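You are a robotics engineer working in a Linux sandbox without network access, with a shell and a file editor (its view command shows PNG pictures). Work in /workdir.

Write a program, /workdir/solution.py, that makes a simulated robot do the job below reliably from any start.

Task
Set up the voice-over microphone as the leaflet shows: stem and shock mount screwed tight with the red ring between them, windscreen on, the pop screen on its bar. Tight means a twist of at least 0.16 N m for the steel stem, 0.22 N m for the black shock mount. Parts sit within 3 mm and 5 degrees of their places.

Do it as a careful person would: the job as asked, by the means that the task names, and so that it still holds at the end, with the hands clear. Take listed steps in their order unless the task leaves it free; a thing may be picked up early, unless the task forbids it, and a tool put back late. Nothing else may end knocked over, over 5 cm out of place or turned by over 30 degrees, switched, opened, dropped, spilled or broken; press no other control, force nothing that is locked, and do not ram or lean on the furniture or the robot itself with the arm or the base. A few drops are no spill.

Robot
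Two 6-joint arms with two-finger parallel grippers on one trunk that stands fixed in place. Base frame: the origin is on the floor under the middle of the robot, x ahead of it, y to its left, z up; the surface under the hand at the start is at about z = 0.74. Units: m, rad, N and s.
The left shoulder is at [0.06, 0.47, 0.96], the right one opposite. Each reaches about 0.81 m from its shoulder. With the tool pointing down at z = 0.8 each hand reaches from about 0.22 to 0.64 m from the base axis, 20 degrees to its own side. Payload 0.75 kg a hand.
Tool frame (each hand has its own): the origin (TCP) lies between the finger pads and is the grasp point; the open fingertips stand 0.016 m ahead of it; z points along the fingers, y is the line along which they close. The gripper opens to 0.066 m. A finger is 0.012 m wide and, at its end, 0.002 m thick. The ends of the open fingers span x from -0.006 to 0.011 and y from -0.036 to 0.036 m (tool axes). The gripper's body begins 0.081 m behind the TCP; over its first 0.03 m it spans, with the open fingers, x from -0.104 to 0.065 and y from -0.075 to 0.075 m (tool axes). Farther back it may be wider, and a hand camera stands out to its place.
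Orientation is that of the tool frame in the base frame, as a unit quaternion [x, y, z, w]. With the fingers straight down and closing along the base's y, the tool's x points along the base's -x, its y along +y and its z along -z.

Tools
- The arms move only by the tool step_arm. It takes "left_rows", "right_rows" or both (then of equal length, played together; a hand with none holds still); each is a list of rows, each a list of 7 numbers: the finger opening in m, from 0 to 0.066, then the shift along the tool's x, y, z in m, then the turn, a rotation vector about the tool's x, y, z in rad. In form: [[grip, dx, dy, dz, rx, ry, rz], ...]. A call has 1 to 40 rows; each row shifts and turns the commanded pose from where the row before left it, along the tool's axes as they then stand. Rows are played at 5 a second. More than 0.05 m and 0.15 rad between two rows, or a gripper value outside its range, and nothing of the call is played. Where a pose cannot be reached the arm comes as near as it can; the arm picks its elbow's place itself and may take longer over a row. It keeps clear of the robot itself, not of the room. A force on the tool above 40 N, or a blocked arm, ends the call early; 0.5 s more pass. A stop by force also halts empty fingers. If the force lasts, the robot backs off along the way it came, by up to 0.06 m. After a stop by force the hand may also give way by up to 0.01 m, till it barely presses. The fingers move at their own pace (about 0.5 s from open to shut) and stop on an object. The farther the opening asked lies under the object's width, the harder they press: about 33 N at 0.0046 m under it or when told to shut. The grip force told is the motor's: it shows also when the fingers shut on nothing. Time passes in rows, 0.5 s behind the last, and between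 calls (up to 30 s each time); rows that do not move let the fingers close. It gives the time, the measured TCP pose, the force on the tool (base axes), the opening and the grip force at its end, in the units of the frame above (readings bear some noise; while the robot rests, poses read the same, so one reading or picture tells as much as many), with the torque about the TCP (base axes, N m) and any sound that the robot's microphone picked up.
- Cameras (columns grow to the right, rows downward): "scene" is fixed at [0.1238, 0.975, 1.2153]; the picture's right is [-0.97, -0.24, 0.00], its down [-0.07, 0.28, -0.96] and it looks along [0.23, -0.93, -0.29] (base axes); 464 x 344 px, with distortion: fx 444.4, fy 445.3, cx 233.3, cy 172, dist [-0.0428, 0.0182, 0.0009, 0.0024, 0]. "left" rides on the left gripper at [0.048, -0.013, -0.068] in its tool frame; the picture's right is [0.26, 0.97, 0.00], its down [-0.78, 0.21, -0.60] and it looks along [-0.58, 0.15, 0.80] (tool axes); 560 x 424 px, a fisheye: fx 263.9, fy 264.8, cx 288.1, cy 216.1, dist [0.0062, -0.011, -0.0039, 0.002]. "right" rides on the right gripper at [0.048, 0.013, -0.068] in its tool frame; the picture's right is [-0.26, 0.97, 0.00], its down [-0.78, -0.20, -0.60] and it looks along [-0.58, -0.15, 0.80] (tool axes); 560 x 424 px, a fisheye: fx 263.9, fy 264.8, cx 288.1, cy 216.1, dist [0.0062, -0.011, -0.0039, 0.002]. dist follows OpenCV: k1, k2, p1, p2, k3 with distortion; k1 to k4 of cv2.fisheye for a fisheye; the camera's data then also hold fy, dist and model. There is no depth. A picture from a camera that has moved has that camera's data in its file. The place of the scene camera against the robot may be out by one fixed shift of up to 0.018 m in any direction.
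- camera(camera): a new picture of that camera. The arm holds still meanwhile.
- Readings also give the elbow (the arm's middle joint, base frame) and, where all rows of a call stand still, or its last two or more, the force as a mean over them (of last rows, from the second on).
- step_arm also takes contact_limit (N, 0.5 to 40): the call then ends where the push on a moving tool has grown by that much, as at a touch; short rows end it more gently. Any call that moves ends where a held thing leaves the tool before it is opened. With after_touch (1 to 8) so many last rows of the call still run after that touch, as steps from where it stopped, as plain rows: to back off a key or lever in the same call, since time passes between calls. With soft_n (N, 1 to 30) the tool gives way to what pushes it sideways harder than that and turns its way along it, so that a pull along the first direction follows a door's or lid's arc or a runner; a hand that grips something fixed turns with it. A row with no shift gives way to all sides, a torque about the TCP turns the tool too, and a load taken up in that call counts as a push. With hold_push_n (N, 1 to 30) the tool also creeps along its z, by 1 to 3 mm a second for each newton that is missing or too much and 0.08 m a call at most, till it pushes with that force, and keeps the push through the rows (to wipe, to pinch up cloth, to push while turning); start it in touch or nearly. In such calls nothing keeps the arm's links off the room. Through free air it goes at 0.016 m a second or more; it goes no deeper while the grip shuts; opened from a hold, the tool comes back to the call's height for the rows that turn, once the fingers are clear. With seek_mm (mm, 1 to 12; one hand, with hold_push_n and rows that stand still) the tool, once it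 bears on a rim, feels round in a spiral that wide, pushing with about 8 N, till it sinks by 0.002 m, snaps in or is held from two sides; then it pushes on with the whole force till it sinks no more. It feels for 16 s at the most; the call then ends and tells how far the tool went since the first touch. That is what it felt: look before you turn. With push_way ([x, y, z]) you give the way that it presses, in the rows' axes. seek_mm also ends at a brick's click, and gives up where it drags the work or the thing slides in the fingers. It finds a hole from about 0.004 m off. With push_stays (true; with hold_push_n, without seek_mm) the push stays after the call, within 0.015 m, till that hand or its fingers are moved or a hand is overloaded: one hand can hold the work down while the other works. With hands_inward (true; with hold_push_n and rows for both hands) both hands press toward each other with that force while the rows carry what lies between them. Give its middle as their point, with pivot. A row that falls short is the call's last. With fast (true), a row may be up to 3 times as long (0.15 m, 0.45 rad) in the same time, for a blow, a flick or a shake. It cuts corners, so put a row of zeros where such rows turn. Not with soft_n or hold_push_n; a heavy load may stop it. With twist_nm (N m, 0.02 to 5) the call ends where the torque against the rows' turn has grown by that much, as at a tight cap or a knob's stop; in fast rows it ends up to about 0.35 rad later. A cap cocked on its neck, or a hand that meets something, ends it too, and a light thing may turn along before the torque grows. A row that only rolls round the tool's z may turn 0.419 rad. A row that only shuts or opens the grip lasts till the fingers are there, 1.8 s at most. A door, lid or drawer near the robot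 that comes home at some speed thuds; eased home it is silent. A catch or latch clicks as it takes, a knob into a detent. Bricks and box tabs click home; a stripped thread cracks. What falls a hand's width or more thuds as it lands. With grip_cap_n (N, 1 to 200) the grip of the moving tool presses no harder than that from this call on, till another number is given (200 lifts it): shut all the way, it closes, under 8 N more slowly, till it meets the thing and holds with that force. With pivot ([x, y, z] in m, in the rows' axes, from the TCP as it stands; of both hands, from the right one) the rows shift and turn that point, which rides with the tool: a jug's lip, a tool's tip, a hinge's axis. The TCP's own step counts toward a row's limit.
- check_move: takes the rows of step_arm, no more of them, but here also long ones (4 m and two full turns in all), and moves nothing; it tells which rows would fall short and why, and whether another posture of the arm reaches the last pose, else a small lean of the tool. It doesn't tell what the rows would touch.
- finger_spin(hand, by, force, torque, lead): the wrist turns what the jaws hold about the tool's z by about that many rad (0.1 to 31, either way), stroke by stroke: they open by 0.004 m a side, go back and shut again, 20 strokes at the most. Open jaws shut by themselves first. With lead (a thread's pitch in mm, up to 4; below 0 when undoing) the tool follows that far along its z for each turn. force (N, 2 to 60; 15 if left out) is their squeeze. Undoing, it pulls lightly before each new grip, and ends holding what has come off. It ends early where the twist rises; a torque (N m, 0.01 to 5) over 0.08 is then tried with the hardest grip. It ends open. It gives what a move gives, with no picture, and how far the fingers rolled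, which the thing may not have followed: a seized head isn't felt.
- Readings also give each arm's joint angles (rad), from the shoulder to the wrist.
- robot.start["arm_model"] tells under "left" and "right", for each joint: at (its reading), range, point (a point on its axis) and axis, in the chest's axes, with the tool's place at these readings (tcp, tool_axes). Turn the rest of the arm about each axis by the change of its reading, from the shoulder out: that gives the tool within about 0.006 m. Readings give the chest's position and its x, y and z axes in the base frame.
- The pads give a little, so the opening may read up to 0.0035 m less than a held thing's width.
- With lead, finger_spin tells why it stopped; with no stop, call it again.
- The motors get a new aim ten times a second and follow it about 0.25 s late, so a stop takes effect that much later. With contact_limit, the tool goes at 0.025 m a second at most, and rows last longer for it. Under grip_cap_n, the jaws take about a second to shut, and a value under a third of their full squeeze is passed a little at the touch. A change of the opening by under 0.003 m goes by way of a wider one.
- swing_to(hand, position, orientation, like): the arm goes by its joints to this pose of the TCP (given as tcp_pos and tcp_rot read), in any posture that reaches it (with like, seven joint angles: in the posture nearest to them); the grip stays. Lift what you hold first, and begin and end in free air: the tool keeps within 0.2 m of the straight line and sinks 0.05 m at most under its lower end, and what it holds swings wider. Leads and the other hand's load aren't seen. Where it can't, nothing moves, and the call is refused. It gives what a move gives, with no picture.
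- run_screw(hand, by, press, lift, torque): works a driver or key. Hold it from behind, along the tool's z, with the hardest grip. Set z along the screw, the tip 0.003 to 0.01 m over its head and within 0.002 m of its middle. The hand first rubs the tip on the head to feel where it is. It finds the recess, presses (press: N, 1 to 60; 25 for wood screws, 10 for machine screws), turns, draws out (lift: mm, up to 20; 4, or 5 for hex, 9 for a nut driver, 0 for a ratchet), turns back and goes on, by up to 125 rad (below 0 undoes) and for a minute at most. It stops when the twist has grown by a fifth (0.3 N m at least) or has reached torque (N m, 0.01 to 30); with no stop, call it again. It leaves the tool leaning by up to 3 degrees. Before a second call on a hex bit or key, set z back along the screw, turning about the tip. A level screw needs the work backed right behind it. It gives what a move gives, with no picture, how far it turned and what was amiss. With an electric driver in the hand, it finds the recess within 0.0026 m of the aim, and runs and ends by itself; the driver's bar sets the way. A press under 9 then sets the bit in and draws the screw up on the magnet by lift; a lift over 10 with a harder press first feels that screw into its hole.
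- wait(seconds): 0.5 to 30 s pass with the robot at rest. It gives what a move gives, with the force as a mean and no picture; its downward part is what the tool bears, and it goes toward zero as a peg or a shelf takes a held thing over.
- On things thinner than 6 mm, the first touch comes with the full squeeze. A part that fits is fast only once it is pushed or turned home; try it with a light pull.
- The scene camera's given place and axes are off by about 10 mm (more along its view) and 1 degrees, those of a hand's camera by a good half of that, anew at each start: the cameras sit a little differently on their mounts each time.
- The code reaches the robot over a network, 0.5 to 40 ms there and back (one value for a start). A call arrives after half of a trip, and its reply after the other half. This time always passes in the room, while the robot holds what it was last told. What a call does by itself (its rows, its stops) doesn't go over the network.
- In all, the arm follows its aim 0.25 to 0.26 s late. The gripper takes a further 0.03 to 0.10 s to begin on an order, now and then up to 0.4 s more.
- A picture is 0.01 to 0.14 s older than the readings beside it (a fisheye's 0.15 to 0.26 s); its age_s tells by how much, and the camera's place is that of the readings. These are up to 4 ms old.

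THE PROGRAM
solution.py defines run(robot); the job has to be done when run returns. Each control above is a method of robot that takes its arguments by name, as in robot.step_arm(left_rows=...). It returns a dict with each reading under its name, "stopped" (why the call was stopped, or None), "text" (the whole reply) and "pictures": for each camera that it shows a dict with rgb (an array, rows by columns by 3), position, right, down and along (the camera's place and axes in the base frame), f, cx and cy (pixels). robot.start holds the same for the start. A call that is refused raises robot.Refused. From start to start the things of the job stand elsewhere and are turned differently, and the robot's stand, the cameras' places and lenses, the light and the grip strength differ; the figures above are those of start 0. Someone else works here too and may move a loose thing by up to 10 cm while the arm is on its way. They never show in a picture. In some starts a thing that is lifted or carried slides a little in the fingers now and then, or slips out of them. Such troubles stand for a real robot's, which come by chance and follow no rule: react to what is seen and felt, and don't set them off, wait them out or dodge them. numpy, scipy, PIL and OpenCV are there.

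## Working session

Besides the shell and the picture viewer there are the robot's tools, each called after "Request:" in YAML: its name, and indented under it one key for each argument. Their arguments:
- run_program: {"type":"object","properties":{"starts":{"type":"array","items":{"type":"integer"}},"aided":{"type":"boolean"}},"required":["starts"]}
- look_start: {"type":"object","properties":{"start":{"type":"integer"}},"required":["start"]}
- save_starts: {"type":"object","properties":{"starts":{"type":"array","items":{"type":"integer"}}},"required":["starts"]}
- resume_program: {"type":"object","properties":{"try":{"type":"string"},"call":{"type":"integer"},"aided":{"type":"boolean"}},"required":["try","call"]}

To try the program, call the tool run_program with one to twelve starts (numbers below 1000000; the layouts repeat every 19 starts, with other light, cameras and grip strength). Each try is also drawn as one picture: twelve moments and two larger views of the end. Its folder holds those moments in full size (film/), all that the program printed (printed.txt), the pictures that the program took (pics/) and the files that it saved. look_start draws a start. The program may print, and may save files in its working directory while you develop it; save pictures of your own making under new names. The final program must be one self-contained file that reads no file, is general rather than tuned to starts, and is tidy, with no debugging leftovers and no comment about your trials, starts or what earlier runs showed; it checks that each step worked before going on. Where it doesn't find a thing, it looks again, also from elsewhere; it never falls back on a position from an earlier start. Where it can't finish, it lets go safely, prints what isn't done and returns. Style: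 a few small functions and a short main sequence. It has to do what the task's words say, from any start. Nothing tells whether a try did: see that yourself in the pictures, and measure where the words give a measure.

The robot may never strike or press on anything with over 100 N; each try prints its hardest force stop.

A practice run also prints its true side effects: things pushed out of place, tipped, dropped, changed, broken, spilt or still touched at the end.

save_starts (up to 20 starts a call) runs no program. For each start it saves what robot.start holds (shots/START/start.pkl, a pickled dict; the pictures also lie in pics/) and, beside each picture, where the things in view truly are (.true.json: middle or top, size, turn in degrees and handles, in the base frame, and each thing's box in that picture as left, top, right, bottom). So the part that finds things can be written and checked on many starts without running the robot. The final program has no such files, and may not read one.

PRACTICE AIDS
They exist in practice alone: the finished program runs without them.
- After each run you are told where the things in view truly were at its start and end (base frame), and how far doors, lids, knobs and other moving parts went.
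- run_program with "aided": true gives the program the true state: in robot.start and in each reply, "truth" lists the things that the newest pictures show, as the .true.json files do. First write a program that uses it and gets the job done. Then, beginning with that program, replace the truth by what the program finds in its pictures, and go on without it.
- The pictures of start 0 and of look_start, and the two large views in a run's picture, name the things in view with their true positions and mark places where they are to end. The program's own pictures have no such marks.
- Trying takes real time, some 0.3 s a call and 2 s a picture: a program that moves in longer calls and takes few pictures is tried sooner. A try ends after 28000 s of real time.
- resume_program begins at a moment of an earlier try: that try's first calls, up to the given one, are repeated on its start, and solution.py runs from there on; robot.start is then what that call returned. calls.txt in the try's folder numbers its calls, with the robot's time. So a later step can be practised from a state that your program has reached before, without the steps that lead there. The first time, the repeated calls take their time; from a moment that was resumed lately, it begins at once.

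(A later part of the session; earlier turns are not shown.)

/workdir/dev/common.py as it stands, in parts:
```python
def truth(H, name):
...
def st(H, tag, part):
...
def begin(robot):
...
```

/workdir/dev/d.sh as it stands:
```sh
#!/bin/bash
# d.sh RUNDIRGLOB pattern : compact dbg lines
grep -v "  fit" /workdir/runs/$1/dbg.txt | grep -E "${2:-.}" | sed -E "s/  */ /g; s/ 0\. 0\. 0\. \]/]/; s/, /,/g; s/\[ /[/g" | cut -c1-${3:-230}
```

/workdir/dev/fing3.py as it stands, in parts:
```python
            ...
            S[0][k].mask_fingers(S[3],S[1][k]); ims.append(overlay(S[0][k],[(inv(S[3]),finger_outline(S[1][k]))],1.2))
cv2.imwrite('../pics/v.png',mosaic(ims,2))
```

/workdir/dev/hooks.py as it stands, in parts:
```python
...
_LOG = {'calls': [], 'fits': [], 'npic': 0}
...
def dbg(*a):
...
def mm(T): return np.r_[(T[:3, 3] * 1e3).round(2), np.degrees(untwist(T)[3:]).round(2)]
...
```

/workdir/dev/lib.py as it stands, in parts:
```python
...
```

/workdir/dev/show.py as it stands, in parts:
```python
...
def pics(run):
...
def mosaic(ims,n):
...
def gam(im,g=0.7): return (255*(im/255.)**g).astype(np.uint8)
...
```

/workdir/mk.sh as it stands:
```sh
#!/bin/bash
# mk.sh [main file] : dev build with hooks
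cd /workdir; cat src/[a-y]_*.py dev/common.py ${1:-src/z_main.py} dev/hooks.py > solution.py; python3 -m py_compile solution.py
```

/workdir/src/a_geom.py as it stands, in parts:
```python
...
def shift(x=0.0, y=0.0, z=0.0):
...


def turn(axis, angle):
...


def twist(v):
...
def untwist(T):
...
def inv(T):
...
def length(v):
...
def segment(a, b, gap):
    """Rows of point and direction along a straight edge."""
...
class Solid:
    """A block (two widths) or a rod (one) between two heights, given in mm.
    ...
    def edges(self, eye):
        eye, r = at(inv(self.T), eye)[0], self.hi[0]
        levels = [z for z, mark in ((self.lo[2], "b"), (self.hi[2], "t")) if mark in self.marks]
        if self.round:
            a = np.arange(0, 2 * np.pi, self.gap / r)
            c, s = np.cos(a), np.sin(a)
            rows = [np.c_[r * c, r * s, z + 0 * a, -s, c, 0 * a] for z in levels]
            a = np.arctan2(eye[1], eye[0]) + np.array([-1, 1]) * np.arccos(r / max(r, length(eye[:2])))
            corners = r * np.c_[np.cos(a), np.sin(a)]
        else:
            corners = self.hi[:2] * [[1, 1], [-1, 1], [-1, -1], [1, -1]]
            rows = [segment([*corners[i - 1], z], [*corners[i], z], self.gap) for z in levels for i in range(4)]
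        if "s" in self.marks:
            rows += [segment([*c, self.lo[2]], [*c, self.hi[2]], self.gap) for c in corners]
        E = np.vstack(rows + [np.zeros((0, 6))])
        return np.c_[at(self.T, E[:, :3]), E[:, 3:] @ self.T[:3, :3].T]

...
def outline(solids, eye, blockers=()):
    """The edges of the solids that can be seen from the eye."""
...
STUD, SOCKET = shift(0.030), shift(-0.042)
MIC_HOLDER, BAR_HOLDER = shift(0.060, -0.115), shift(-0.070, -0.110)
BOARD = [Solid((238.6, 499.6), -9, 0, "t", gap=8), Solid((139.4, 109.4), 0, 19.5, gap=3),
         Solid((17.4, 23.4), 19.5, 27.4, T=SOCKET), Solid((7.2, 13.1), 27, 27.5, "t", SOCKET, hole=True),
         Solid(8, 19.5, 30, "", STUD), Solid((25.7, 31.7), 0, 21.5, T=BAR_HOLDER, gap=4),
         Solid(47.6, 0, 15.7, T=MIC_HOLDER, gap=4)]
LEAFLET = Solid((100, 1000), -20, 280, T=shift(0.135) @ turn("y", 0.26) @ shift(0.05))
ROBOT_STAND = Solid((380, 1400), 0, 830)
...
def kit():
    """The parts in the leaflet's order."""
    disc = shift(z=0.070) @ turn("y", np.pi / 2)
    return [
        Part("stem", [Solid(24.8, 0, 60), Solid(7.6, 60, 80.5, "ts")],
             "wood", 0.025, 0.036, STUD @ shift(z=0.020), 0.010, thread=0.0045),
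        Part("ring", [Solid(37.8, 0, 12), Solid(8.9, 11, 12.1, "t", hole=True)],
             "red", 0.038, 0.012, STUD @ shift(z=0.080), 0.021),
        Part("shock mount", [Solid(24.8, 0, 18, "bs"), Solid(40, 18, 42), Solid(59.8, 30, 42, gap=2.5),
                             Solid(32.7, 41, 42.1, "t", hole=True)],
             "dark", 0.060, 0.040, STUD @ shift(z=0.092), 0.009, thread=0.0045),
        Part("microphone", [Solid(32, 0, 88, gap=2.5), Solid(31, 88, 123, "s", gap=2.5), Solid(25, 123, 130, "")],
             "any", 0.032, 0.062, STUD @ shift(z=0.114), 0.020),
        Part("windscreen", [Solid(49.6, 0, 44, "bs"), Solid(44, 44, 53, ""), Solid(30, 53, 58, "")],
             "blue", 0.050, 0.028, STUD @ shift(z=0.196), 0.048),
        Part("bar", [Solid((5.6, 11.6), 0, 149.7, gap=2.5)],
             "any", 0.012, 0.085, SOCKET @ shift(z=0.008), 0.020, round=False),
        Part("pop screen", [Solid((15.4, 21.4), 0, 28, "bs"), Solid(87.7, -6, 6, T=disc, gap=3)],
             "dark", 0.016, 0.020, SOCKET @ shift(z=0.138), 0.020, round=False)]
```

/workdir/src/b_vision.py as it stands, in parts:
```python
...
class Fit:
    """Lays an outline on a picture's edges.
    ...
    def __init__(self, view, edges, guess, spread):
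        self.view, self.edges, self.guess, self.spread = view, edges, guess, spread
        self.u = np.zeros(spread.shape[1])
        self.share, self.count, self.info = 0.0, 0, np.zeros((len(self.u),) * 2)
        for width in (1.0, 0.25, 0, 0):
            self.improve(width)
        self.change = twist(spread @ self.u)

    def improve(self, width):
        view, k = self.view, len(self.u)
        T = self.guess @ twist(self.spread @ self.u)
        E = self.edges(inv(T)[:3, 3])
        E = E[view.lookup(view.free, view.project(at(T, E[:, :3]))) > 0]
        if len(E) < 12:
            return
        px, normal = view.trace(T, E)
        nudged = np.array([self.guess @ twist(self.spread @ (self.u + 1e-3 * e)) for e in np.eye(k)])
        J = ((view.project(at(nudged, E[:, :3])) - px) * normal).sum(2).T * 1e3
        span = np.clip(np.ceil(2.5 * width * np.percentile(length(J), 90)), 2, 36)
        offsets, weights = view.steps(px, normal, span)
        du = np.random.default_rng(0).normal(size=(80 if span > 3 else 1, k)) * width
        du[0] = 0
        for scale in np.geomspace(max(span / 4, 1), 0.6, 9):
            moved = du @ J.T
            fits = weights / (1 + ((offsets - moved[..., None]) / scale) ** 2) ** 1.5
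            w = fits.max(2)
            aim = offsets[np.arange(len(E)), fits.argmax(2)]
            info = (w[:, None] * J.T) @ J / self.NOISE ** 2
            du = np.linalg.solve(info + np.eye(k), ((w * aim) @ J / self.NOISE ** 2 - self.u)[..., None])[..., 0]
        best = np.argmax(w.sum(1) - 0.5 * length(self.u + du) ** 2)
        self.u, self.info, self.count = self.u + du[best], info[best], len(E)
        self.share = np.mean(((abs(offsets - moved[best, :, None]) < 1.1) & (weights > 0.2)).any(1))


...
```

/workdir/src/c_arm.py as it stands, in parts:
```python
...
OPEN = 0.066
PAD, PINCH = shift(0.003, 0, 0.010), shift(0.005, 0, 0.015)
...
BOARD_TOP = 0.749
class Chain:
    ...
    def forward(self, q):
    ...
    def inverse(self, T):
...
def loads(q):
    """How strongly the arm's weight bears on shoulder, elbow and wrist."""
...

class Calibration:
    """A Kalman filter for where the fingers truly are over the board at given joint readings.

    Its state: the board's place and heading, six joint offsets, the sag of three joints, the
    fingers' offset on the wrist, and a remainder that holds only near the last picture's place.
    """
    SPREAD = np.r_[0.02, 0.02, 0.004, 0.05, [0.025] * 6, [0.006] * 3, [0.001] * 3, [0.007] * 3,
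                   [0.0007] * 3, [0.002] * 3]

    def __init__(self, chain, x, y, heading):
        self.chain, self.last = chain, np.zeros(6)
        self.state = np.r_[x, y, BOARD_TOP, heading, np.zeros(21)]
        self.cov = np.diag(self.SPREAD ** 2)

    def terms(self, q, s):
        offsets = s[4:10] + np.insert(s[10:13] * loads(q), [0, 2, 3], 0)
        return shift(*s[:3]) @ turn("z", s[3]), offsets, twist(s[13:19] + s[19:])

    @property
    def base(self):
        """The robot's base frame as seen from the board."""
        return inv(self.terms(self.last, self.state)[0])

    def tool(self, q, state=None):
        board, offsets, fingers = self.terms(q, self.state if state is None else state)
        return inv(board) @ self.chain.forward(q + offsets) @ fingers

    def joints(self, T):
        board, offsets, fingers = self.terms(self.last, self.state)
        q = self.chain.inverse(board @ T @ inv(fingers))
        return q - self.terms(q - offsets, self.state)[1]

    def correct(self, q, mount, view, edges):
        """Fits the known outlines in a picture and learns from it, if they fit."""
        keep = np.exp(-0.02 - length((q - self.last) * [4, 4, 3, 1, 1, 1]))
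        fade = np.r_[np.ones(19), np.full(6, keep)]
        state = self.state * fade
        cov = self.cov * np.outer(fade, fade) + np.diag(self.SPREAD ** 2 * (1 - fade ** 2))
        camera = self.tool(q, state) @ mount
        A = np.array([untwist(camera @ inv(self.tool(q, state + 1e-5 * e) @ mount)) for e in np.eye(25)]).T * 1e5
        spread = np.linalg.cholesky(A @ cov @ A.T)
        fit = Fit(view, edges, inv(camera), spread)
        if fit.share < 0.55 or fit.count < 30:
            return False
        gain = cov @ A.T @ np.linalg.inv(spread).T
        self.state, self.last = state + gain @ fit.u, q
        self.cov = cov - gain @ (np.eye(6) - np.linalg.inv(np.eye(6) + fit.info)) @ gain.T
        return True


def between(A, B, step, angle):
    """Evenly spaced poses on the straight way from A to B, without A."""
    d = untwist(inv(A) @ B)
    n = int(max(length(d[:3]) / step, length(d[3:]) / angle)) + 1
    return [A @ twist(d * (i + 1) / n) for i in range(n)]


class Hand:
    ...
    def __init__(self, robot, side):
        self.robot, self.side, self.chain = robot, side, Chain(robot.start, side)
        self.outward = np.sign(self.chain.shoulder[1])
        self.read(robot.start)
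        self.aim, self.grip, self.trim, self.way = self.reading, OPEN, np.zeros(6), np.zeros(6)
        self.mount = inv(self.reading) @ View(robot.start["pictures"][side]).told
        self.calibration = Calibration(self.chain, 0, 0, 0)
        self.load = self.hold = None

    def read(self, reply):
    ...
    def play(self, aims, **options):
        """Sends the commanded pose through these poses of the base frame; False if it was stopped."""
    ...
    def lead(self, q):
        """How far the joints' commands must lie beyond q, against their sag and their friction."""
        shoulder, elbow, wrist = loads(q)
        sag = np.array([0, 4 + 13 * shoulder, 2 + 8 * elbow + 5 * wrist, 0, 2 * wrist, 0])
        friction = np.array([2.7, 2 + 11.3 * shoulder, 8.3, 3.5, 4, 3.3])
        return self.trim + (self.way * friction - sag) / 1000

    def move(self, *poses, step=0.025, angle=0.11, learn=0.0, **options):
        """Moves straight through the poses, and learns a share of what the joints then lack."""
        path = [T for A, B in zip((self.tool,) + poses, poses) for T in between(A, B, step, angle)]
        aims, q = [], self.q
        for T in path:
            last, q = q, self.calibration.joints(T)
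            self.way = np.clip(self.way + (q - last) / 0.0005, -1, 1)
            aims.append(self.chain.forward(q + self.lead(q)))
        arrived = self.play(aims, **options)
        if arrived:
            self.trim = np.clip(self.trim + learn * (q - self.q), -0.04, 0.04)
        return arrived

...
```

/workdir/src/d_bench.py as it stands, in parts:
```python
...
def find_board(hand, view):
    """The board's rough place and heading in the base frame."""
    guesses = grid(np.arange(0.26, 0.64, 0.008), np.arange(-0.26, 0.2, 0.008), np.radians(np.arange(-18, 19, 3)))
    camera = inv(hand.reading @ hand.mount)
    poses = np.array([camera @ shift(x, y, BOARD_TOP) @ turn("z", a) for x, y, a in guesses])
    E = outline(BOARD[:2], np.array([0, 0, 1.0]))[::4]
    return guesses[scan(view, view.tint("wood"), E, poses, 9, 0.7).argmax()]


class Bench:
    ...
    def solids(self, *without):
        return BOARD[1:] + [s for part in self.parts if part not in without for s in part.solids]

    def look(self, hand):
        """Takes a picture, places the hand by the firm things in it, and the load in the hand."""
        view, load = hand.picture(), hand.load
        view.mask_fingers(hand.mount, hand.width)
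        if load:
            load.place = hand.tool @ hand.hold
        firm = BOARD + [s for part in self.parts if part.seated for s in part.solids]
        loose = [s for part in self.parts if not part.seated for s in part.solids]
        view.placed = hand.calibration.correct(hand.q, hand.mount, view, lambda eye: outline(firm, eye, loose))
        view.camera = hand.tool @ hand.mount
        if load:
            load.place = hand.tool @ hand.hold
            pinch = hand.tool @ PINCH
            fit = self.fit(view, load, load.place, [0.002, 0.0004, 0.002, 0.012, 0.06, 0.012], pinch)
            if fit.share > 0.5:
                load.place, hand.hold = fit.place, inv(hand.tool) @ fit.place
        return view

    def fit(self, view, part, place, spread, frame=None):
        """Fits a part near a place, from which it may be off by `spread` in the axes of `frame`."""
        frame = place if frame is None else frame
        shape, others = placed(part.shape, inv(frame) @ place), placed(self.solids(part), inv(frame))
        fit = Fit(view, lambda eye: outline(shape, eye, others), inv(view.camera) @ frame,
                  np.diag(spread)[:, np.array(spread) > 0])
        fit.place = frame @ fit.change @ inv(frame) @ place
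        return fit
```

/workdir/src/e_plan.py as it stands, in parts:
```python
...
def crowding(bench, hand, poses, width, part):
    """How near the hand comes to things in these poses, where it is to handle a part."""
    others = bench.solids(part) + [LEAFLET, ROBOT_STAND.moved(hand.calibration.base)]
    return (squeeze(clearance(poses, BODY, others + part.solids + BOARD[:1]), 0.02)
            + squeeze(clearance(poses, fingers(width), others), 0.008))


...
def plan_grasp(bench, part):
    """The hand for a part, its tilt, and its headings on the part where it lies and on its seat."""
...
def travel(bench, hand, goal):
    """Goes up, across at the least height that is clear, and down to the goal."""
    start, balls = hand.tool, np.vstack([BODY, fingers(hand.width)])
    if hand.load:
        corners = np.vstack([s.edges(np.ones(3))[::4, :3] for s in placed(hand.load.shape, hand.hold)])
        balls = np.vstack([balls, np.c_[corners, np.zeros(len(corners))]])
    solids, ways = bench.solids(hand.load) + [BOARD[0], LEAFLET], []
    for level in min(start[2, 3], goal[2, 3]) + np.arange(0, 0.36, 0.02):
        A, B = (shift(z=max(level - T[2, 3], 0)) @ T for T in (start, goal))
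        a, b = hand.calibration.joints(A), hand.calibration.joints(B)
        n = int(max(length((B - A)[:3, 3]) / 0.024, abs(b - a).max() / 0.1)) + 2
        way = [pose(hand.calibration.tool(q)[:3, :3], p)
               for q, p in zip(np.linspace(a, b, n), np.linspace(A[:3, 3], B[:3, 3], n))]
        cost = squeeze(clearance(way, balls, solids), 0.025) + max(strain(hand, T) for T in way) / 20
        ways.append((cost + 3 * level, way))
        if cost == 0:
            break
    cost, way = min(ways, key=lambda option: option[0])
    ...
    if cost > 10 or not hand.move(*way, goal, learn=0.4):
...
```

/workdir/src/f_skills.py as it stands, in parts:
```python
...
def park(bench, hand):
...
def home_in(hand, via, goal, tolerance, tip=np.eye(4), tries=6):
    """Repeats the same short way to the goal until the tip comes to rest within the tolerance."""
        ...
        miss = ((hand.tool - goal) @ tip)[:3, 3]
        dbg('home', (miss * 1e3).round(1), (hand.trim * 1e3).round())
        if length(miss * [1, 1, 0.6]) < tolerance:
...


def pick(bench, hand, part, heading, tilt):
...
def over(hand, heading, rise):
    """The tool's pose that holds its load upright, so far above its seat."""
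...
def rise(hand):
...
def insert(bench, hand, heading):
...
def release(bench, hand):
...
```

View /workdir/pics/v.png

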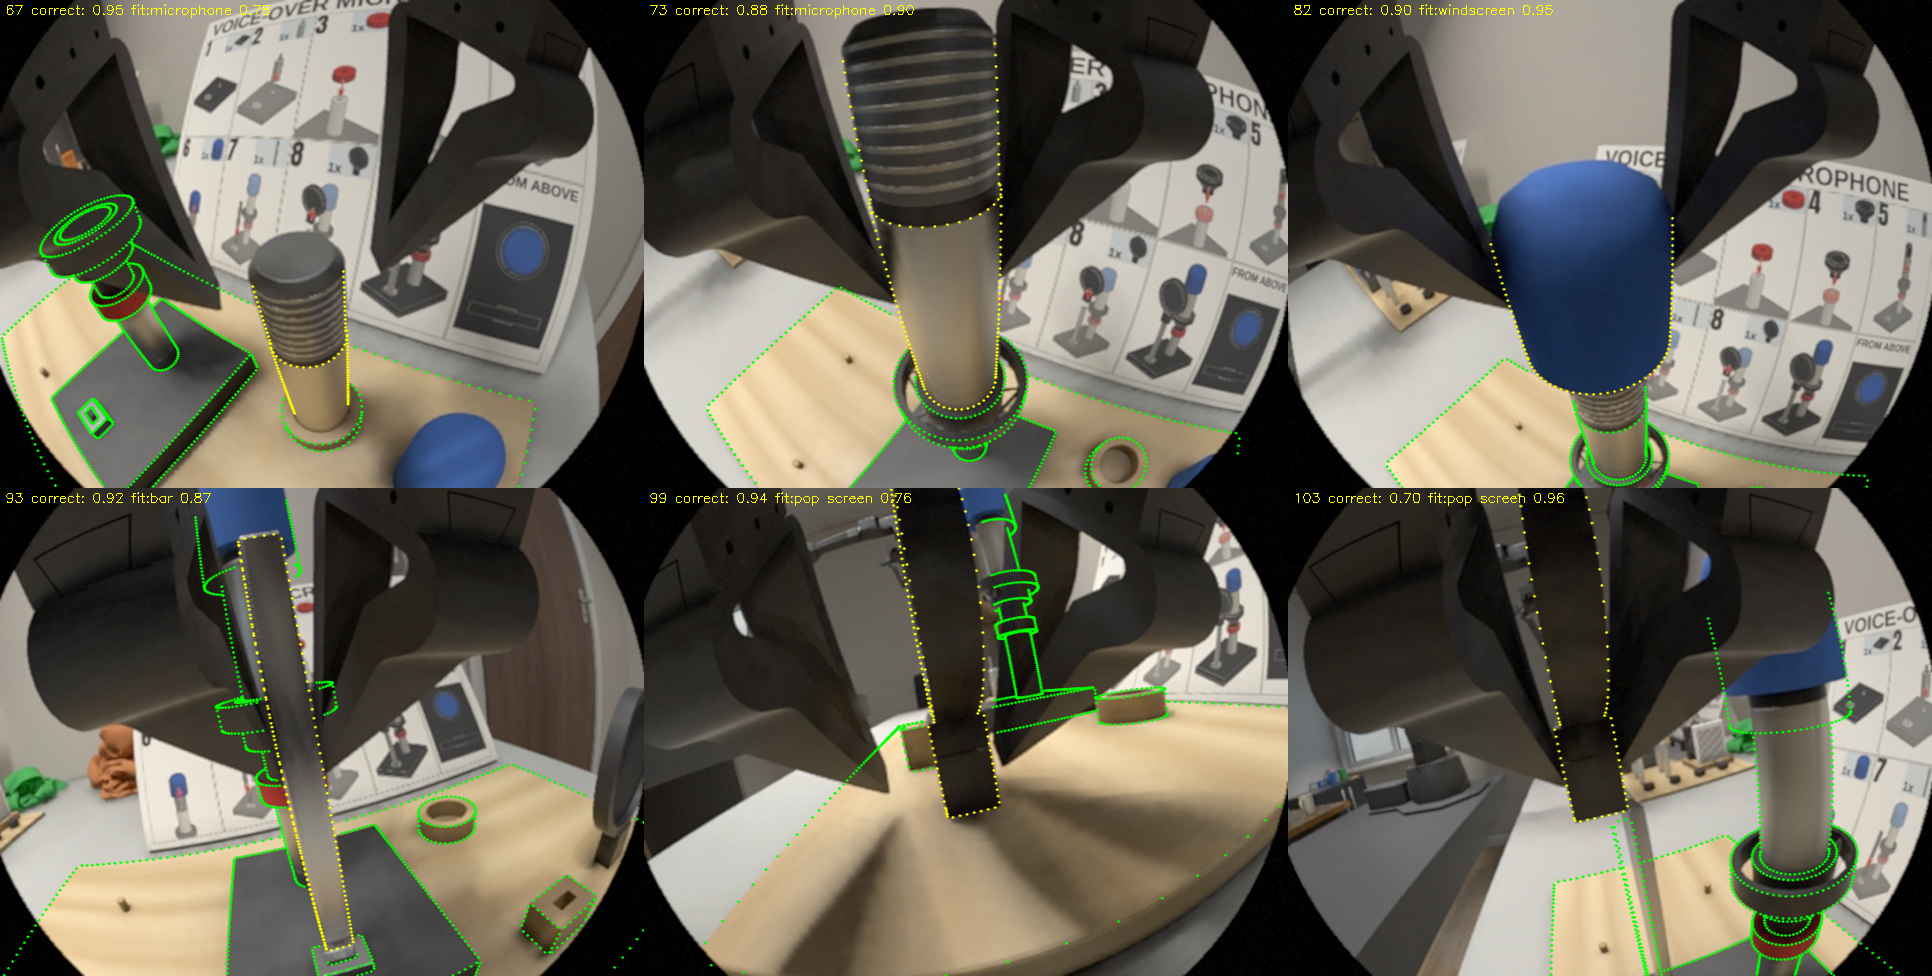

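```bash
cd /workdir/dev && python3 - <<'E'
from lib import *
P=pics('11_3')
def crop(i,x0,y0,w,h,sc=4):
    im=gam(P[i][2]['rgb'][::-1,::-1,::-1],.6)[y0:y0+h,x0:x0+w]; im=cv2.resize(im,None,fx=sc,fy=sc,interpolation=cv2.INTER_CUBIC); cv2.putText(im,str(i),(5,16),0,.6,(0,255,255),1); return im
cv2.imwrite('../pics/v.png',mosaic([crop(90,240,324,100,100),crop(91,240,324,100,100),crop(93,240,324,100,100),crop(90,180,0,100,100),crop(101,190,190,100,110),crop(67,20,300,100,110),crop(67,150,260,100,110),crop(67,210,190,100,110)],4))
E
```

```text
(no output)
```

View /workdir/pics/v.png

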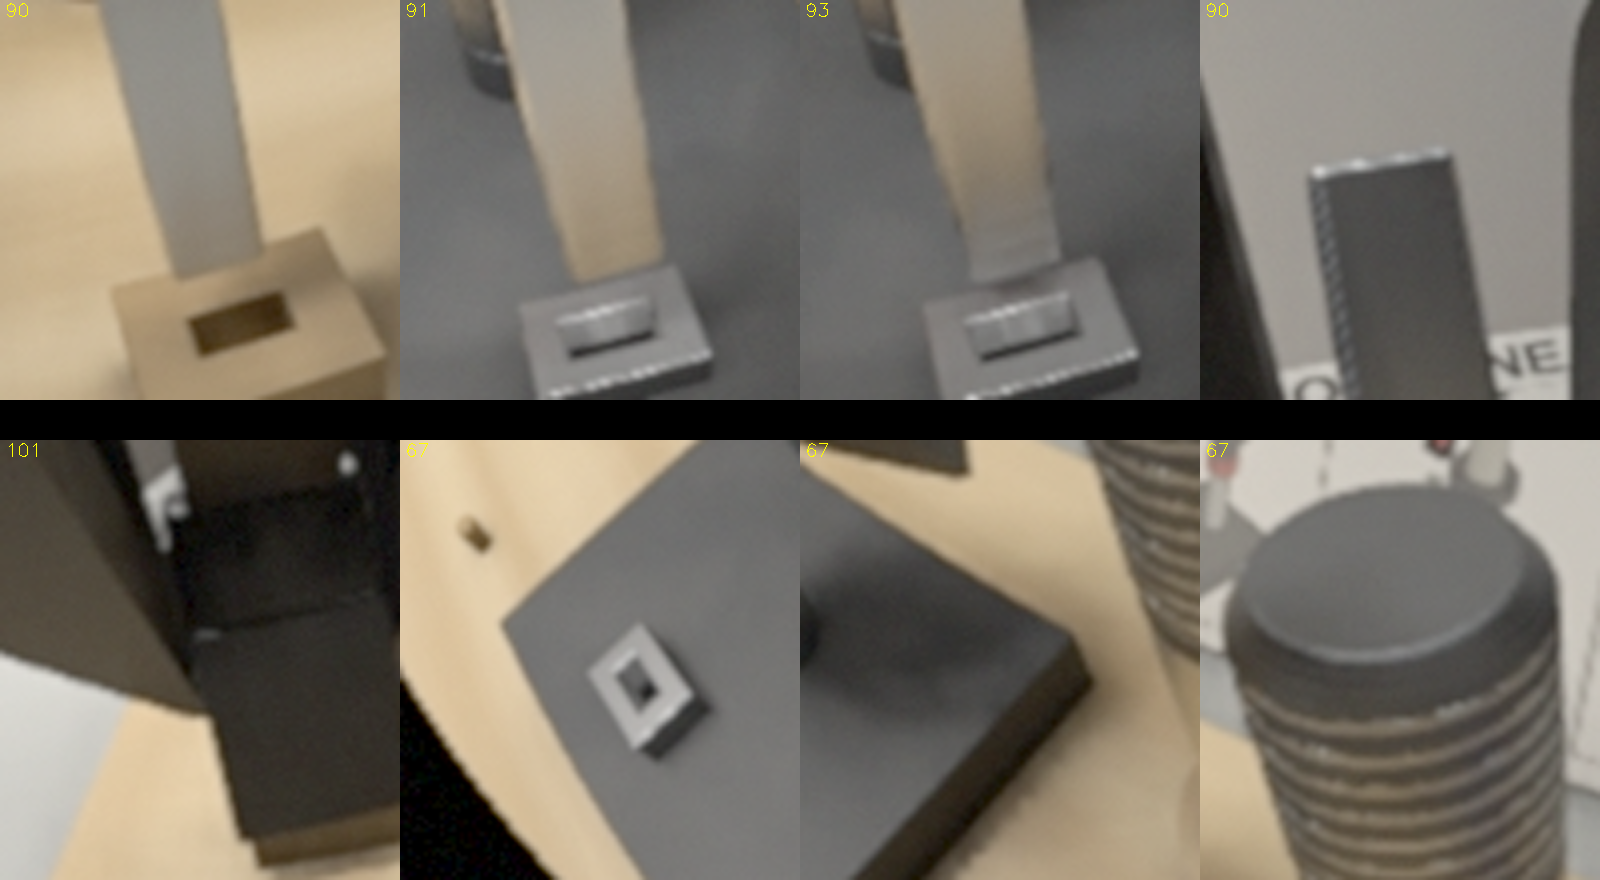

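```bash
cd /workdir && python3 - <<'E'
s=open('src/c_arm.py').read()
a=s.index('class Calibration:'); b=s.index('def between(')
s=s[:a]+'''class Calibration:
    """A Kalman filter for where the fingers truly are against the foot at given joint readings.

    Its state: the board's place and heading (4), the foot's shift on it (3), joint offsets (6),
    the sag of three joints (3), the fingers' offset on the wrist (6), and a remainder (6) that
    holds only near the last picture's place.
    """
    SPREAD = np.r_[0.02, 0.02, 0.004, 0.05, 0.0005, 0.0005, 0.004, [0.025] * 6, [0.006] * 3,
                   [0.001] * 3, [0.007] * 3, [0.0007] * 3, [0.002] * 3]

    def __init__(self, chain, x, y, heading):
        self.chain, self.last = chain, np.zeros(6)
        self.state = np.r_[x, y, BOARD_TOP, heading, np.zeros(24)]
        self.cov = np.diag(self.SPREAD ** 2)

    def terms(self, q, s):
        foot = shift(*s[:3]) @ turn("z", s[3]) @ shift(*s[4:6]) @ turn("z", s[6])
        return foot, s[7:13] + np.insert(s[13:16] * loads(q), [0, 2, 3], 0), twist(s[16:22] + s[22:])

    @property
    def base(self):
        """The robot's base frame as seen from the foot."""
        return inv(self.terms(self.last, self.state)[0])

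    def tool(self, q, state=None):
        foot, offsets, fingers = self.terms(q, self.state if state is None else state)
        return inv(foot) @ self.chain.forward(q + offsets) @ fingers

    def joints(self, T):
        foot, offsets, fingers = self.terms(self.last, self.state)
        q = self.chain.inverse(foot @ T @ inv(fingers))
        return q - self.terms(q - offsets, self.state)[1]

    def doubt_foot(self):
        self.cov[4:7, 4:7] += np.diag(self.SPREAD[4:7] ** 2)

    def arrive(self, q):
        keep = np.exp(-0.02 - length((q - self.last) * [4, 4, 3, 1, 1, 1]))
        fade = np.r_[np.ones(22), np.full(6, keep)]
        self.state, self.last = self.state * fade, q
        self.cov = self.cov * np.outer(fade, fade) + np.diag(self.SPREAD ** 2 * (1 - fade ** 2))

    def correct(self, mount, view, edges, on_foot):
        """Fits outlines that stand on the foot or on the board, and learns from it if they fit."""
        used = np.r_[np.ones(4), np.full(3, on_foot), np.ones(21)]
        camera, *nudged = (self.tool(self.last, used * (self.state + 1e-5 * e)) @ mount for e in np.eye(29, 28, -1))
        A = np.array([untwist(camera @ inv(T)) for T in nudged]).T * 1e5
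        spread = np.linalg.cholesky(A @ self.cov @ A.T)
        fit = Fit(view, edges, inv(camera), spread)
        if fit.share < 0.55 or fit.count < 20:
            return False
        gain = self.cov @ A.T @ np.linalg.inv(spread).T
        self.state = self.state + gain @ fit.u
        self.cov = self.cov - gain @ (np.eye(6) - np.linalg.inv(np.eye(6) + fit.info)) @ gain.T
        return True


'''+s[b:]
s=s.replace("self.aim, self.grip, self.trim, self.way = self.reading, OPEN, np.zeros(6), np.zeros(6)","self.aim, self.grip, self.way = self.reading, OPEN, np.zeros(6)")
s=s.replace("return self.trim + (self.way","return (self.way")
s=s.replace('''        if arrived:
            self.trim = np.clip(self.trim + learn * (q - self.q), -0.04, 0.04)
''','''        if arrived and learn:
            learn = max(learn, 1 - 0.0012 / (length((self.tool - poses[-1])[:3, 3]) + 1e-6))
            self.aim = self.chain.forward(q + self.lead(q) + learn * (self.q - q))
''')
open('src/c_arm.py','w').write(s)

s=open('src/a_geom.py').read()
a=s.index('BOARD = ['); b=s.index('LEAFLET =')
s=s[:a]+'''BOARD = Solid((238.6, 499.6), -9, 0, "t", gap=6)
HOLDERS = [Solid((25.7, 31.7), 0, 21.5, T=BAR_HOLDER, gap=4), Solid(47.6, 0, 15.7, T=MIC_HOLDER, gap=4)]
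FOOT = [Solid((139.4, 109.4), 0, 19.5, gap=3), Solid(8, 19.5, 30, "", STUD),
        Solid((17.4, 23.4), 19.5, 27.4, T=SOCKET), Solid((7.2, 13.1), 27, 27.5, "t", SOCKET, hole=True)]
'''+s[b:]
s=s.replace("segment([*c, self.lo[2]], [*c, self.hi[2]], self.gap) for c in corners]","segment([*c, self.lo[2]], [*c, self.hi[2]], max(self.gap, self.hi[2] / 40)) for c in corners]")
s=s.replace('''[Solid(32, 0, 88, gap=2.5), Solid(31, 88, 123, "s", gap=2.5), Solid(25, 123, 130, "")],
             "any", 0.032, 0.062, STUD @ shift(z=0.114), 0.020)''','''[Solid(31.9, 0, 85.5), Solid(31.7, 85.5, 125, "s"), Solid(26, 125, 130, "")],
             "any", 0.032, 0.062, STUD @ shift(z=0.112), 0.022)''')
s=s.replace("STUD @ shift(z=0.196), 0.048)","STUD @ shift(z=0.206), 0.036)")
s=s.replace('''149.7, gap=2.5)],
             "any", 0.012, 0.085''','''149.7, gap=1.2)],
             "any", 0.012, 0.048''')
open('src/a_geom.py','w').write(s)

s=open('src/b_vision.py').read()
s=s.replace("self.share, self.count, self.info = 0.0, 0, np.zeros((len(self.u),) * 2)","self.share, self.score, self.count, self.info = 0.0, 0.0, 0, np.zeros((len(self.u),) * 2)")
s=s.replace('''        best = np.argmax(w.sum(1) - 0.5 * length(self.u + du) ** 2)
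        self.u, self.info, self.count = self.u + du[best], info[best], len(E)''','''        scores = w.sum(1) - 0.5 * length(self.u + du) ** 2
        best = scores.argmax()
        self.u, self.info, self.score, self.count = self.u + du[best], info[best], scores[best], len(E)''')
open('src/b_vision.py','w').write(s)

s=open('src/d_bench.py').read()
s=s.replace("return BOARD[1:] + [","return FOOT + HOLDERS + [")
a=s.index('        firm = BOARD'); b=s.index('    def fit(')
s=s[:a]+'''        firm = FOOT + [s for part in self.parts if part.seated and part.thread for s in part.solids]
        rest = [s for part in self.parts if not (part.seated and part.thread) for s in part.solids]
        correct = hand.calibration.correct
        hand.calibration.arrive(hand.q)
        view.placed = correct(hand.mount, view, lambda eye: outline([BOARD] + HOLDERS, eye, firm + rest), False)
        view.placed |= correct(hand.mount, view, lambda eye: outline(firm, eye, HOLDERS + rest), True)
        view.camera = hand.tool @ hand.mount
        if load:
            creep, slip = (self.fit(view, load, hand.tool @ hand.hold, spread, hand.tool @ PINCH) for spread in
                           ([0.0003] * 3 + [0.004, 0.007, 0.004], [0.003, 0.0004, 0.003, 0.012, 0.07, 0.012]))
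            fit = slip if slip.share > 0.55 and slip.score > creep.score + 5 else creep
            dbg('  fit hold', round(creep.score, 1), round(slip.score, 1), mm(creep.place), mm(slip.place))
            load.place, hand.hold = fit.place, inv(hand.tool) @ fit.place
        return view

'''+s[b:]
s=s.replace("outline(BOARD[:2], np.array([0, 0, 1.0]))[::4]","outline([BOARD, FOOT[0]], np.array([0, 0, 1.0]))[::5]")
open('src/d_bench.py','w').write(s)
s=open('src/e_plan.py').read()
s=s.replace("BOARD[:1]","[BOARD]").replace("BOARD[0]","BOARD")
open('src/e_plan.py','w').write(s)
s=open('src/f_skills.py').read()
s=s.replace(", (hand.trim * 1e3).round())",", np.degrees(untwist(hand.tool @ inv(goal))[3:]).round(1))")
open('src/f_skills.py','w').write(s)
E
cat > dev/t6.py <<'E'
def attempt(B, H, b, how):
    part = H.load; d = part.depth; sg = 1 if part.name == 'bar' else -1
    P = lambda off, z, tilt: part.seat @ shift(off * sg, off * sg, d + z) @ twist([0, 0, 0, -tilt, tilt, 0]) @ inv(H.hold)
    if how in 'AC':
        home_in(H, P(0, .02, 0), P(0, .004, 0), .0012, H.hold, 3); m0 = mm(H.tool @ H.hold)[:3]
        H.move(P(0, -.007, 0), step=.003); m1 = mm(H.tool @ H.hold)[:3]
        if how == 'C' and rise(H) > d - .002:
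            H.play([H.aim] * 8, hold_push_n=3, push_way=(-H.aim[2, :3]).tolist(), seek_mm=3); H.aim = H.chain.forward(H.q + H.lead(H.q))
    else:
        home_in(H, P(-.0025, .02, .1), P(-.0025, .005, .1), .0017, H.hold, 3)
        H.move(P(-.0025, -.005, .1), step=.003); m0 = mm(H.tool @ H.hold)[:3]
        go(H, P(-.0025, -.005, .1), P(.003, -.005, .1), step=.001); m1 = mm(H.tool @ H.hold)[:3]
        go(H, P(.003, -.005, .1), P(.002, -.006, 0), P(0, -.008, 0), step=.002, angle=.015)
    dbg(how, m0, m1, mm(H.tool @ H.hold)[:3]); B.look(H); st(H, how, part)
    return truth(H, part.name)[0][3][0] < (part.seat[2, 3] + d) * 1e3 - 2.5
def go(H, *poses, step, angle=.1):
    path = [T for A, B in zip(poses, poses[1:]) for T in between(A, B, step, angle)]; aims, q = [], H.calibration.joints(poses[0])
    for T in path:
        last, q = q, H.calibration.joints(T); H.way = np.clip(H.way + (q - last) / 0.0005, -1, 1); H.way[1] = 1; aims.append(H.chain.forward(q + H.lead(q)))
    H.play(aims)
def run(robot):
    B = begin(robot)
    for part in B.parts[5:]:
        keep = [p.place for p in B.parts[:5]]
        for p in B.parts[:5]: p.place = p.seat
        H, tilt, a, b = plan_grasp(B, part)
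        for p, k in zip(B.parts, keep): p.place = k
        pick(B, H, part, a, tilt); travel(B, H, over(H, b, part.depth + .025)); v = B.look(H); st(H, 'over', part)
        for how in 'AAAABBBBCCBBCC':
            if part.name != 'bar':
                bar = B.parts[5]; bar.place = B.fit(v, bar, bar.seat, [.0002, .0002, 0, .012, .012, .01]).place; st(H, 'lean', bar)
                part.seat = bar.place @ shift(z=.130)
            ok = attempt(B, H, b, how); n = _LOG[part.name] = _LOG.get(part.name, 0) + 1
            if ok and n >= 10: break
            H.move(shift(z=.025) @ H.tool, step=.005, learn=.5); v = B.look(H)
        else: return
        for z in (.004, -.004, -.012):
            H.move(over(H, b, z), step=.003); B.look(H); st(H, 'push', part)
            if rise(H) > z + .005: break
        release(B, H)
        part.seat = SOCKET @ shift(z=truth(H, part.name)[0][3][0] / 1e3); part.seated = True
    park(B, H)
E
./mk.sh dev/t6.py
```

```text
(no output)
```

Request:
run_program:
  starts: [3,4]
  aided: true

```text
start 3: the program ran to its end; ended at 225 s after 175 calls; force stops 0; side effects: mic bar is still touched; picture: runs/012_start3/film.png
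truly, at the start (base frame, m): red damper ring middle [0.34, 0.139, 0.755], turned 19.0 degrees; silver microphone middle [0.475, -0.145, 0.814], turned -90.0 degrees; blue windscreen middle [0.465, -0.225, 0.778], turned -90.0 degrees; flat steel bar middle [0.345, -0.14, 0.824], turned -90.0 degrees; round pop screen middle [0.355, -0.215, 0.806], turned -90.0 degrees; steel stem middle [0.345, 0.08, 0.789], turned -90.0 degrees; black shock mount middle [0.471, 0.108, 0.77], turned 6.0 degrees; microphone foot middle [0.415, -0.03, 0.764], turned -90.0 degrees; microphone parts board middle [0.415, -0.03, 0.755], turned -90.0 degrees; microphone leaflet middle [0.657, -0.077, 0.873], turned -90.0 degrees
truly, at the end (base frame, m): red damper ring middle [0.34, 0.139, 0.755], turned 19.0 degrees; silver microphone middle [0.475, -0.145, 0.814], turned -90.0 degrees; blue windscreen middle [0.465, -0.225, 0.778], turned -90.0 degrees; flat steel bar middle [0.377, -0.032, 0.875], turned -89.0 degrees; round pop screen middle [0.355, -0.215, 0.806], turned -90.0 degrees; steel stem middle [0.345, 0.08, 0.789], turned -90.0 degrees; black shock mount middle [0.471, 0.108, 0.77], turned 6.0 degrees; microphone foot middle [0.415, -0.03, 0.764], turned -90.0 degrees; microphone parts board middle [0.415, -0.03, 0.755], turned -90.0 degrees; microphone leaflet middle [0.657, -0.077, 0.873], turned -90.0 degrees; silver sleeve middle [0.495, 0.545, 0.792], turned -90.0 degrees; black thumb nut middle [0.495, 0.485, 0.757], turned -90.0 degrees; silver sleeve middle [0.56, 0.545, 0.792], turned -90.0 degrees; black thumb nut middle [0.555, 0.485, 0.757], turned -90.0 degrees; black thumb nut middle [0.615, 0.485, 0.757], turned -90.0 degrees; white dust filter middle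 [0.675, 0.535, 0.802], turned -90.0 degrees

start 4: the program ran to its end; ended at 218 s after 177 calls; force stops 0; side effects: mic bar is still touched; picture: runs/012_start4/film.png
truly, at the start (base frame, m): red damper ring middle [0.445, 0.21, 0.755], turned -90.0 degrees; silver microphone middle [0.575, -0.095, 0.814], turned -90.0 degrees; blue windscreen middle [0.576, -0.168, 0.778], turned 74.0 degrees; flat steel bar middle [0.445, -0.09, 0.824], turned -90.0 degrees; round pop screen middle [0.455, -0.165, 0.806], turned -90.0 degrees; steel stem middle [0.445, 0.13, 0.789], turned -90.0 degrees; black shock mount middle [0.56, 0.17, 0.77], turned -90.0 degrees; microphone foot middle [0.515, 0.02, 0.764], turned -90.0 degrees; microphone parts board middle [0.515, 0.02, 0.755], turned -90.0 degrees
truly, at the end (base frame, m): red damper ring middle [0.445, 0.21, 0.755], turned -90.0 degrees; silver microphone middle [0.575, -0.095, 0.814], turned -90.0 degrees; blue windscreen middle [0.576, -0.168, 0.778], turned 74.0 degrees; flat steel bar middle [0.476, 0.021, 0.877], turned -88.0 degrees; round pop screen middle [0.455, -0.165, 0.806], turned -90.0 degrees; steel stem middle [0.445, 0.13, 0.789], turned -90.0 degrees; black shock mount middle [0.56, 0.17, 0.77], turned -90.0 degrees; microphone foot middle [0.515, 0.02, 0.764], turned -90.0 degrees; microphone parts board middle [0.515, 0.02, 0.755], turned -90.0 degrees; microphone leaflet middle [0.808, -0.031, 0.873], turned -85.0 degrees; silver sleeve middle [0.595, 0.595, 0.792], turned -90.0 degrees; black thumb nut middle [0.595, 0.535, 0.757], turned -90.0 degrees; silver sleeve middle [0.595, 0.65, 0.792], turned -90.0 degrees; silver sleeve middle [0.66, 0.595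, 0.792], turned -90.0 degrees; black thumb nut middle [0.655, 0.535, 0.757], turned -90.0 degrees
```

```bash
cd /workdir && dev/d.sh 012_start3 'plan|<<|bar|\] [ABC] ' 210 | head -34; grep -E "fit (hold|correct|fit:bar)" runs/012_start3/dbg.txt | sed -n '17,38p' | sed -E 's/  */ /g' | cut -c1-170
```

```text
[33 p9 38s] plan bar 2.65 right [40,0,0]
[41 p11 54s] bar at [-68.99 -110.03 0.] F [-2.1,-4.5,3.8] [-0.17,-0.09,-0.22] w 0.032 0.2 [([-70.0,-110.0],-90.0,0,[0.0,150.0])] 
[44 p12 56s] bar shut [-68.92 -109.97 -0.06 -0.28 0.06 0.04] F [-2.5,-4.4,4.5] [0.03,0.19,0.01] w 0.0112 22.6 [([-70.0,-110.0],-90.0,0,[0.0,150.0])] ('hold',[33.2,-0.2,45.4,-0.1,-139.6,-0.3])
[47 p13 59s] bar lifted [-70.85 -109.98 40.5 -0.11 1.19 -0.35] F [0.9,0.2,-7.0] [0.18,0.03,0.2] w 0.0112 23.0 [([-70.0,-109.0],-90.0,0,[39.0,189.0])] ('hold',[33.4,-0.2,43.1,0.1,-138.5,-0.4])
[50 p14 62s] bar over [-49.09 -4.31 45.25 -0.65 -0.31 -0.26] F [-3.5,-5.7,1.2] [-0.04,0.1,-0.15] w 0.0112 22.8 [([-49.0,-3.0],-90.0,1,[43.0,193.0])] ('hold',[33.3,-0.1,43.1,0.2,-138.6,-0.3])
[54 p14 68s] A [-40.35 -0.34 32.19] [-38.64 1.47 29.58] [-38.64 1.47 29.58]
[56 p15 69s] bar A [-38.63 1.41 29.55 0.03 -0.88 0.42] F [-1.8,-3.1,11.7] [-0.29,0.07,-0.2] w 0.0112 23.2 [([-39.0,1.0],-89.0,1,[28.0,178.0])] ('hold',[33.4,-0.1,43.0,0.2,-138.5,-0.5])
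[61 p16 75s] A [-42.01 -0.22 32.08] [-42.94 -0.18 21.14] [-42.94 -0.18 21.14]
[63 p17 76s] bar A [-42.84 -0.09 21.19 0.04 0.21 0.07] F [-0.2,1.3,3.4] [-0.2,0.07,-0.22] w 0.0112 22.9 [([-42.0,0.0],-89.0,0,[20.0,170.0])] ('hold',[33.5,-0.1,43.0,0.2,-138.4,-0.5])
[69 p18 83s] A [-42.57 0.36 32.06] [-39.65 2.14 28.68] [-39.65 2.14 28.68]
[71 p19 84s] bar A [-43.3 1.04 28.95 -1.53 2.87 0.64] F [-5.6,-10.7,10.4] [-0.28,0.15,-0.1] w 0.0113 23.6 [([-38.0,3.0],-88.0,3,[27.0,178.0])] ('hold',[36.3,-0.9,40.1,-0.3,-134.6,-1.9])
[76 p20 90s] A [-42.94 -0.04 31.36] [-39.3 2.58 30.52] [-39.3 2.58 30.52]
[78 p21 91s] bar A [-39.46 2.79 30.84 0.3 -0.86 0.77] F [-2.0,-1.9,12.2] [-0.31,0.09,-0.21] w 0.0112 22.7 [([-39.0,2.0],-88.0,1,[28.0,178.0])] ('hold',[35.8,-0.5,38.4,0.0,-133.9,-1.3])
[85 p22 102s] B [-44.31 0.35 25.07] [-42.26 0.64 23.08] [-39.38 1.04 19.61]
[87 p23 103s] bar B [-43.06 0.6 20. -0.47 5.13 0.49] F [2.8,6.8,2.8] [-0.27,-0.21,-0.19] w 0.0112 22.8 [([-35.0,1.0],-90.0,6,[17.0,167.0])] ('hold',[38.0,-0.3,35.4,0.2,-127.9,-1.1])
[94 p24 113s] B [-43.69 -0.46 24.78] [-41.39 0.61 22.96] [-38.01 0.97 19.58]
[96 p25 114s] bar B [-40.45 0.45 20.13 -1.04 3.61 0.05] F [3.6,7.3,2.6] [-0.16,-0.22,-0.27] w 0.0112 23.2 [([-34.0,2.0],-90.0,7,[18.0,168.0])] ('hold',[39.7,-0.2,34.2,0.4,-124.3,-1.1])
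[105 p26 128s] B [-41.39 -1.13 27.2 ] [-39.22 0.85 24.24] [-37.63 0.07 18.18]
[107 p27 130s] bar B [-36.82 -0.51 18.32 -0.82 0.82 -0.16] F [4.8,10.2,-0.2] [-0.05,-0.3,-0.29] w 0.0112 22.7 [([-34.0,1.0],-90.0,6,[18.0,168.0])] ('hold',[40.3,-0.6,36.0,0.8,-123.3,-1.0])
[114 p28 140s] B [-43.2 -0.14 27.96] [-38.11 6.29 27.94] [-37.23 6.38 27.47]
[116 p29 141s] bar B [-37.27 6.14 27.71 0.94 -1.06 0.16] F [4.3,8.6,6.1] [0.03,-0.14,-0.18] w 0.0112 22.6 [([-37.0,5.0],-89.0,5,[28.0,178.0])] ('hold',[40.3,-0.5,36.0,0.9,-123.3,-0.8])
[122 p30 148s] C [-41.58 0.74 32.71] [-40.19 0.14 25.81] [-40.19 0.14 25.81]
[124 p31 149s] bar C [-40.17 0.12 25.92 -0.16 -0.59 0.33] F [-0.6,-0.9,7.9] [-0.1,0.03,-0.1] w 0.0112 23.3 [([-39.0,1.0],-89.0,4,[28.0,178.0])] ('hold',[42.5,-0.5,35.8,0.9,-122.3,-1.0])
[131 p32 173s] << step_arm the right tool went since the first touch: [-0.0008,-0.0012,-0.0008]
[131 p32 173s] C [-42.71 0.42 32.16] [-39.56 3.03 26.01] [-39.4 2.86 25.2 ]
[133 p33 174s] bar C [-39.44 2.9 25.37 1.93 -1.45 1.06] F [2.6,8.5,5.1] [-0.03,-0.13,-0.18] w 0.0112 23.1 [([-40.0,1.0],-88.0,3,[27.0,178.0])] ('hold',[42.6,-0.4,35.8,1.1,-122.4,-0.7])
[142 p34 188s] B [-43.64 -1.34 24.03] [-38.56 4.33 23.67] [-38.45 3.3 22.4 ]
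[144 p35 189s] bar B [-38.29 3.26 22.13 -0.13 -0.71 0.29] F [4.3,8.7,2.5] [0.12,-0.04,0.09] w 0.0112 22.6 [([-37.0,4.0],-88.0,2,[28.0,178.0])] ('hold',[46.7,0.1,35.6,1.3,-121.4,-0.6])
[153 p36 203s] B [-44.09 -3.76 22.94] [-37.98 3.66 23.69] [-37.52 3.06 22.04]
[155 p37 204s] bar B [-37.69 2.93 22.09 0.12 -0.88 0.24] F [5.3,9.6,2.0] [0.05,-0.13,-0.08] w 0.0112 22.8 [([-36.0,3.0],-88.0,2,[28.0,178.0])] ('hold',[46.7,-0.0,35.5,1.2,-121.3,-0.8])
[161 p38 211s] C [-42.22 0.41 32.66] [-40.4 1.68 22.72] [-40.4 1.68 22.72]
[163 p39 212s] bar C [-40.03 0.95 21.79 0.19 0.07 0.12] F [-3.1,-6.2,2.7] [0.04,0.15,-0.01] w 0.0112 23.6 [([-37.0,1.0],-89.0,3,[28.0,178.0])] ('hold',[46.7,-0.1,35.5,1.2,-121.3,-0.8])
[170 p40 221s] C [-43.06 1.94 31.42] [-41.13 0.74 21.74] [-41.13 0.74 21.74]
[172 p41 222s] bar C [-40.63 0.51 21.55 0.04 -0.08 0.11] F [-2.9,-7.2,3.4] [0.11,0.1,0.06] w 0.0112 23.3 [([-38.0,1.0],-89.0,3,[27.0,177.0])] ('hold',[46.7,-0.2,35.4,1.2,-121.3,-0.9])
[41 p11 54s] fit correct: share 0.83 n 237 |u| 1.8 d [ 0.6 -0.3 -0.5 -1.5 0.1 -2.3]
[41 p11 54s] fit fit:bar share 0.98 n 85 |u| 0.5 d [0. 0.5 0. 0. 0. 0. ]
[44 p12 56s] fit correct: share 0.75 n 76 |u| 0.9 d [-0. 0.1 0.1 -0.1 0.8 -0.2]
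[44 p12 56s] fit correct: share 0.80 n 275 |u| 0.9 d [ 0.1 -0.1 -0.1 -0.1 0.2 -1.3]
[44 p12 56s] fit fit:bar share 1.00 n 57 |u| 1.5 d [-0. 0.2 0. 4.2 2.2 -2.8]
[44 p12 56s] fit fit:bar share 1.00 n 58 |u| 0.7 d [-0. 0.1 0.1 6.8 11.1 -1.6]
[44 p12 56s] fit hold 34.0 38.1 [ -68.92 -109.97 -0.06 -0.28 0.06 0.04] [ -69.28 -110.12 -0.08 -0.35 0.58 -0.11]
[47 p13 59s] fit correct: share 0.81 n 94 |u| 1.4 d [-0.1 0.5 -0.4 -0.1 2.1 1.3]
[47 p13 59s] fit correct: share 0.93 n 301 |u| 1.2 d [ 0. 0. 0.2 0.1 -0.7 -1.3]
[47 p13 59s] fit fit:bar share 0.98 n 88 |u| 0.4 d [-0.1 0. -0. 0.6 0.3 0.1]
[47 p13 59s] fit fit:bar share 0.97 n 88 |u| 0.7 d [-0.4 0.1 -1.8 1.9 19.6 2.9]
[47 p13 59s] fit hold 53.4 62.2 [ -69.15 -110.06 38.93 -0.16 0.08 -0.18] [ -70.85 -109.98 40.5 -0.11 1.19 -0.35]
[50 p14 62s] fit correct: share 0.94 n 171 |u| 4.3 d [ 2.1 -0.1 0.9 -1.2 5.1 5.8]
[50 p14 62s] fit correct: share 0.97 n 230 |u| 3.6 d [-0.1 0.8 0.6 -0.1 5.5 -2.1]
[50 p14 62s] fit fit:bar share 0.91 n 88 |u| 0.4 d [-0.1 0. -0. -0.5 -0.6 1. ]
[50 p14 62s] fit fit:bar share 0.88 n 89 |u| 0.9 d [ 2.2 0.1 0.2 0.3 24.2 4.2]
[50 p14 62s] fit hold 49.2 52.0 [-49.09 -4.31 45.25 -0.65 -0.31 -0.26] [-51.59 -4.17 43.66 -0.57 1.12 -0.43]
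[56 p15 69s] fit correct: share 0.79 n 134 |u| 1.2 d [ 0. -0. -0.1 0.5 1.5 1.2]
[56 p15 69s] fit correct: share 0.91 n 216 |u| 2.2 d [ 0. 0.4 0.1 -0.1 2.2 -0.2]
[56 p15 69s] fit fit:bar share 0.90 n 87 |u| 0.7 d [ 0. 0.1 -0. 2.2 1.1 -1.6]
[56 p15 69s] fit fit:bar share 0.94 n 86 |u| 0.5 d [-0. 0. -1.1 3.9 10.9 -0.1]
[56 p15 69s] fit hold 45.7 47.5 [-38.63 1.41 29.55 0.03 -0.88 0.42] [-39.7 1.37 30.39 0. -0.32 0.3 ]
```

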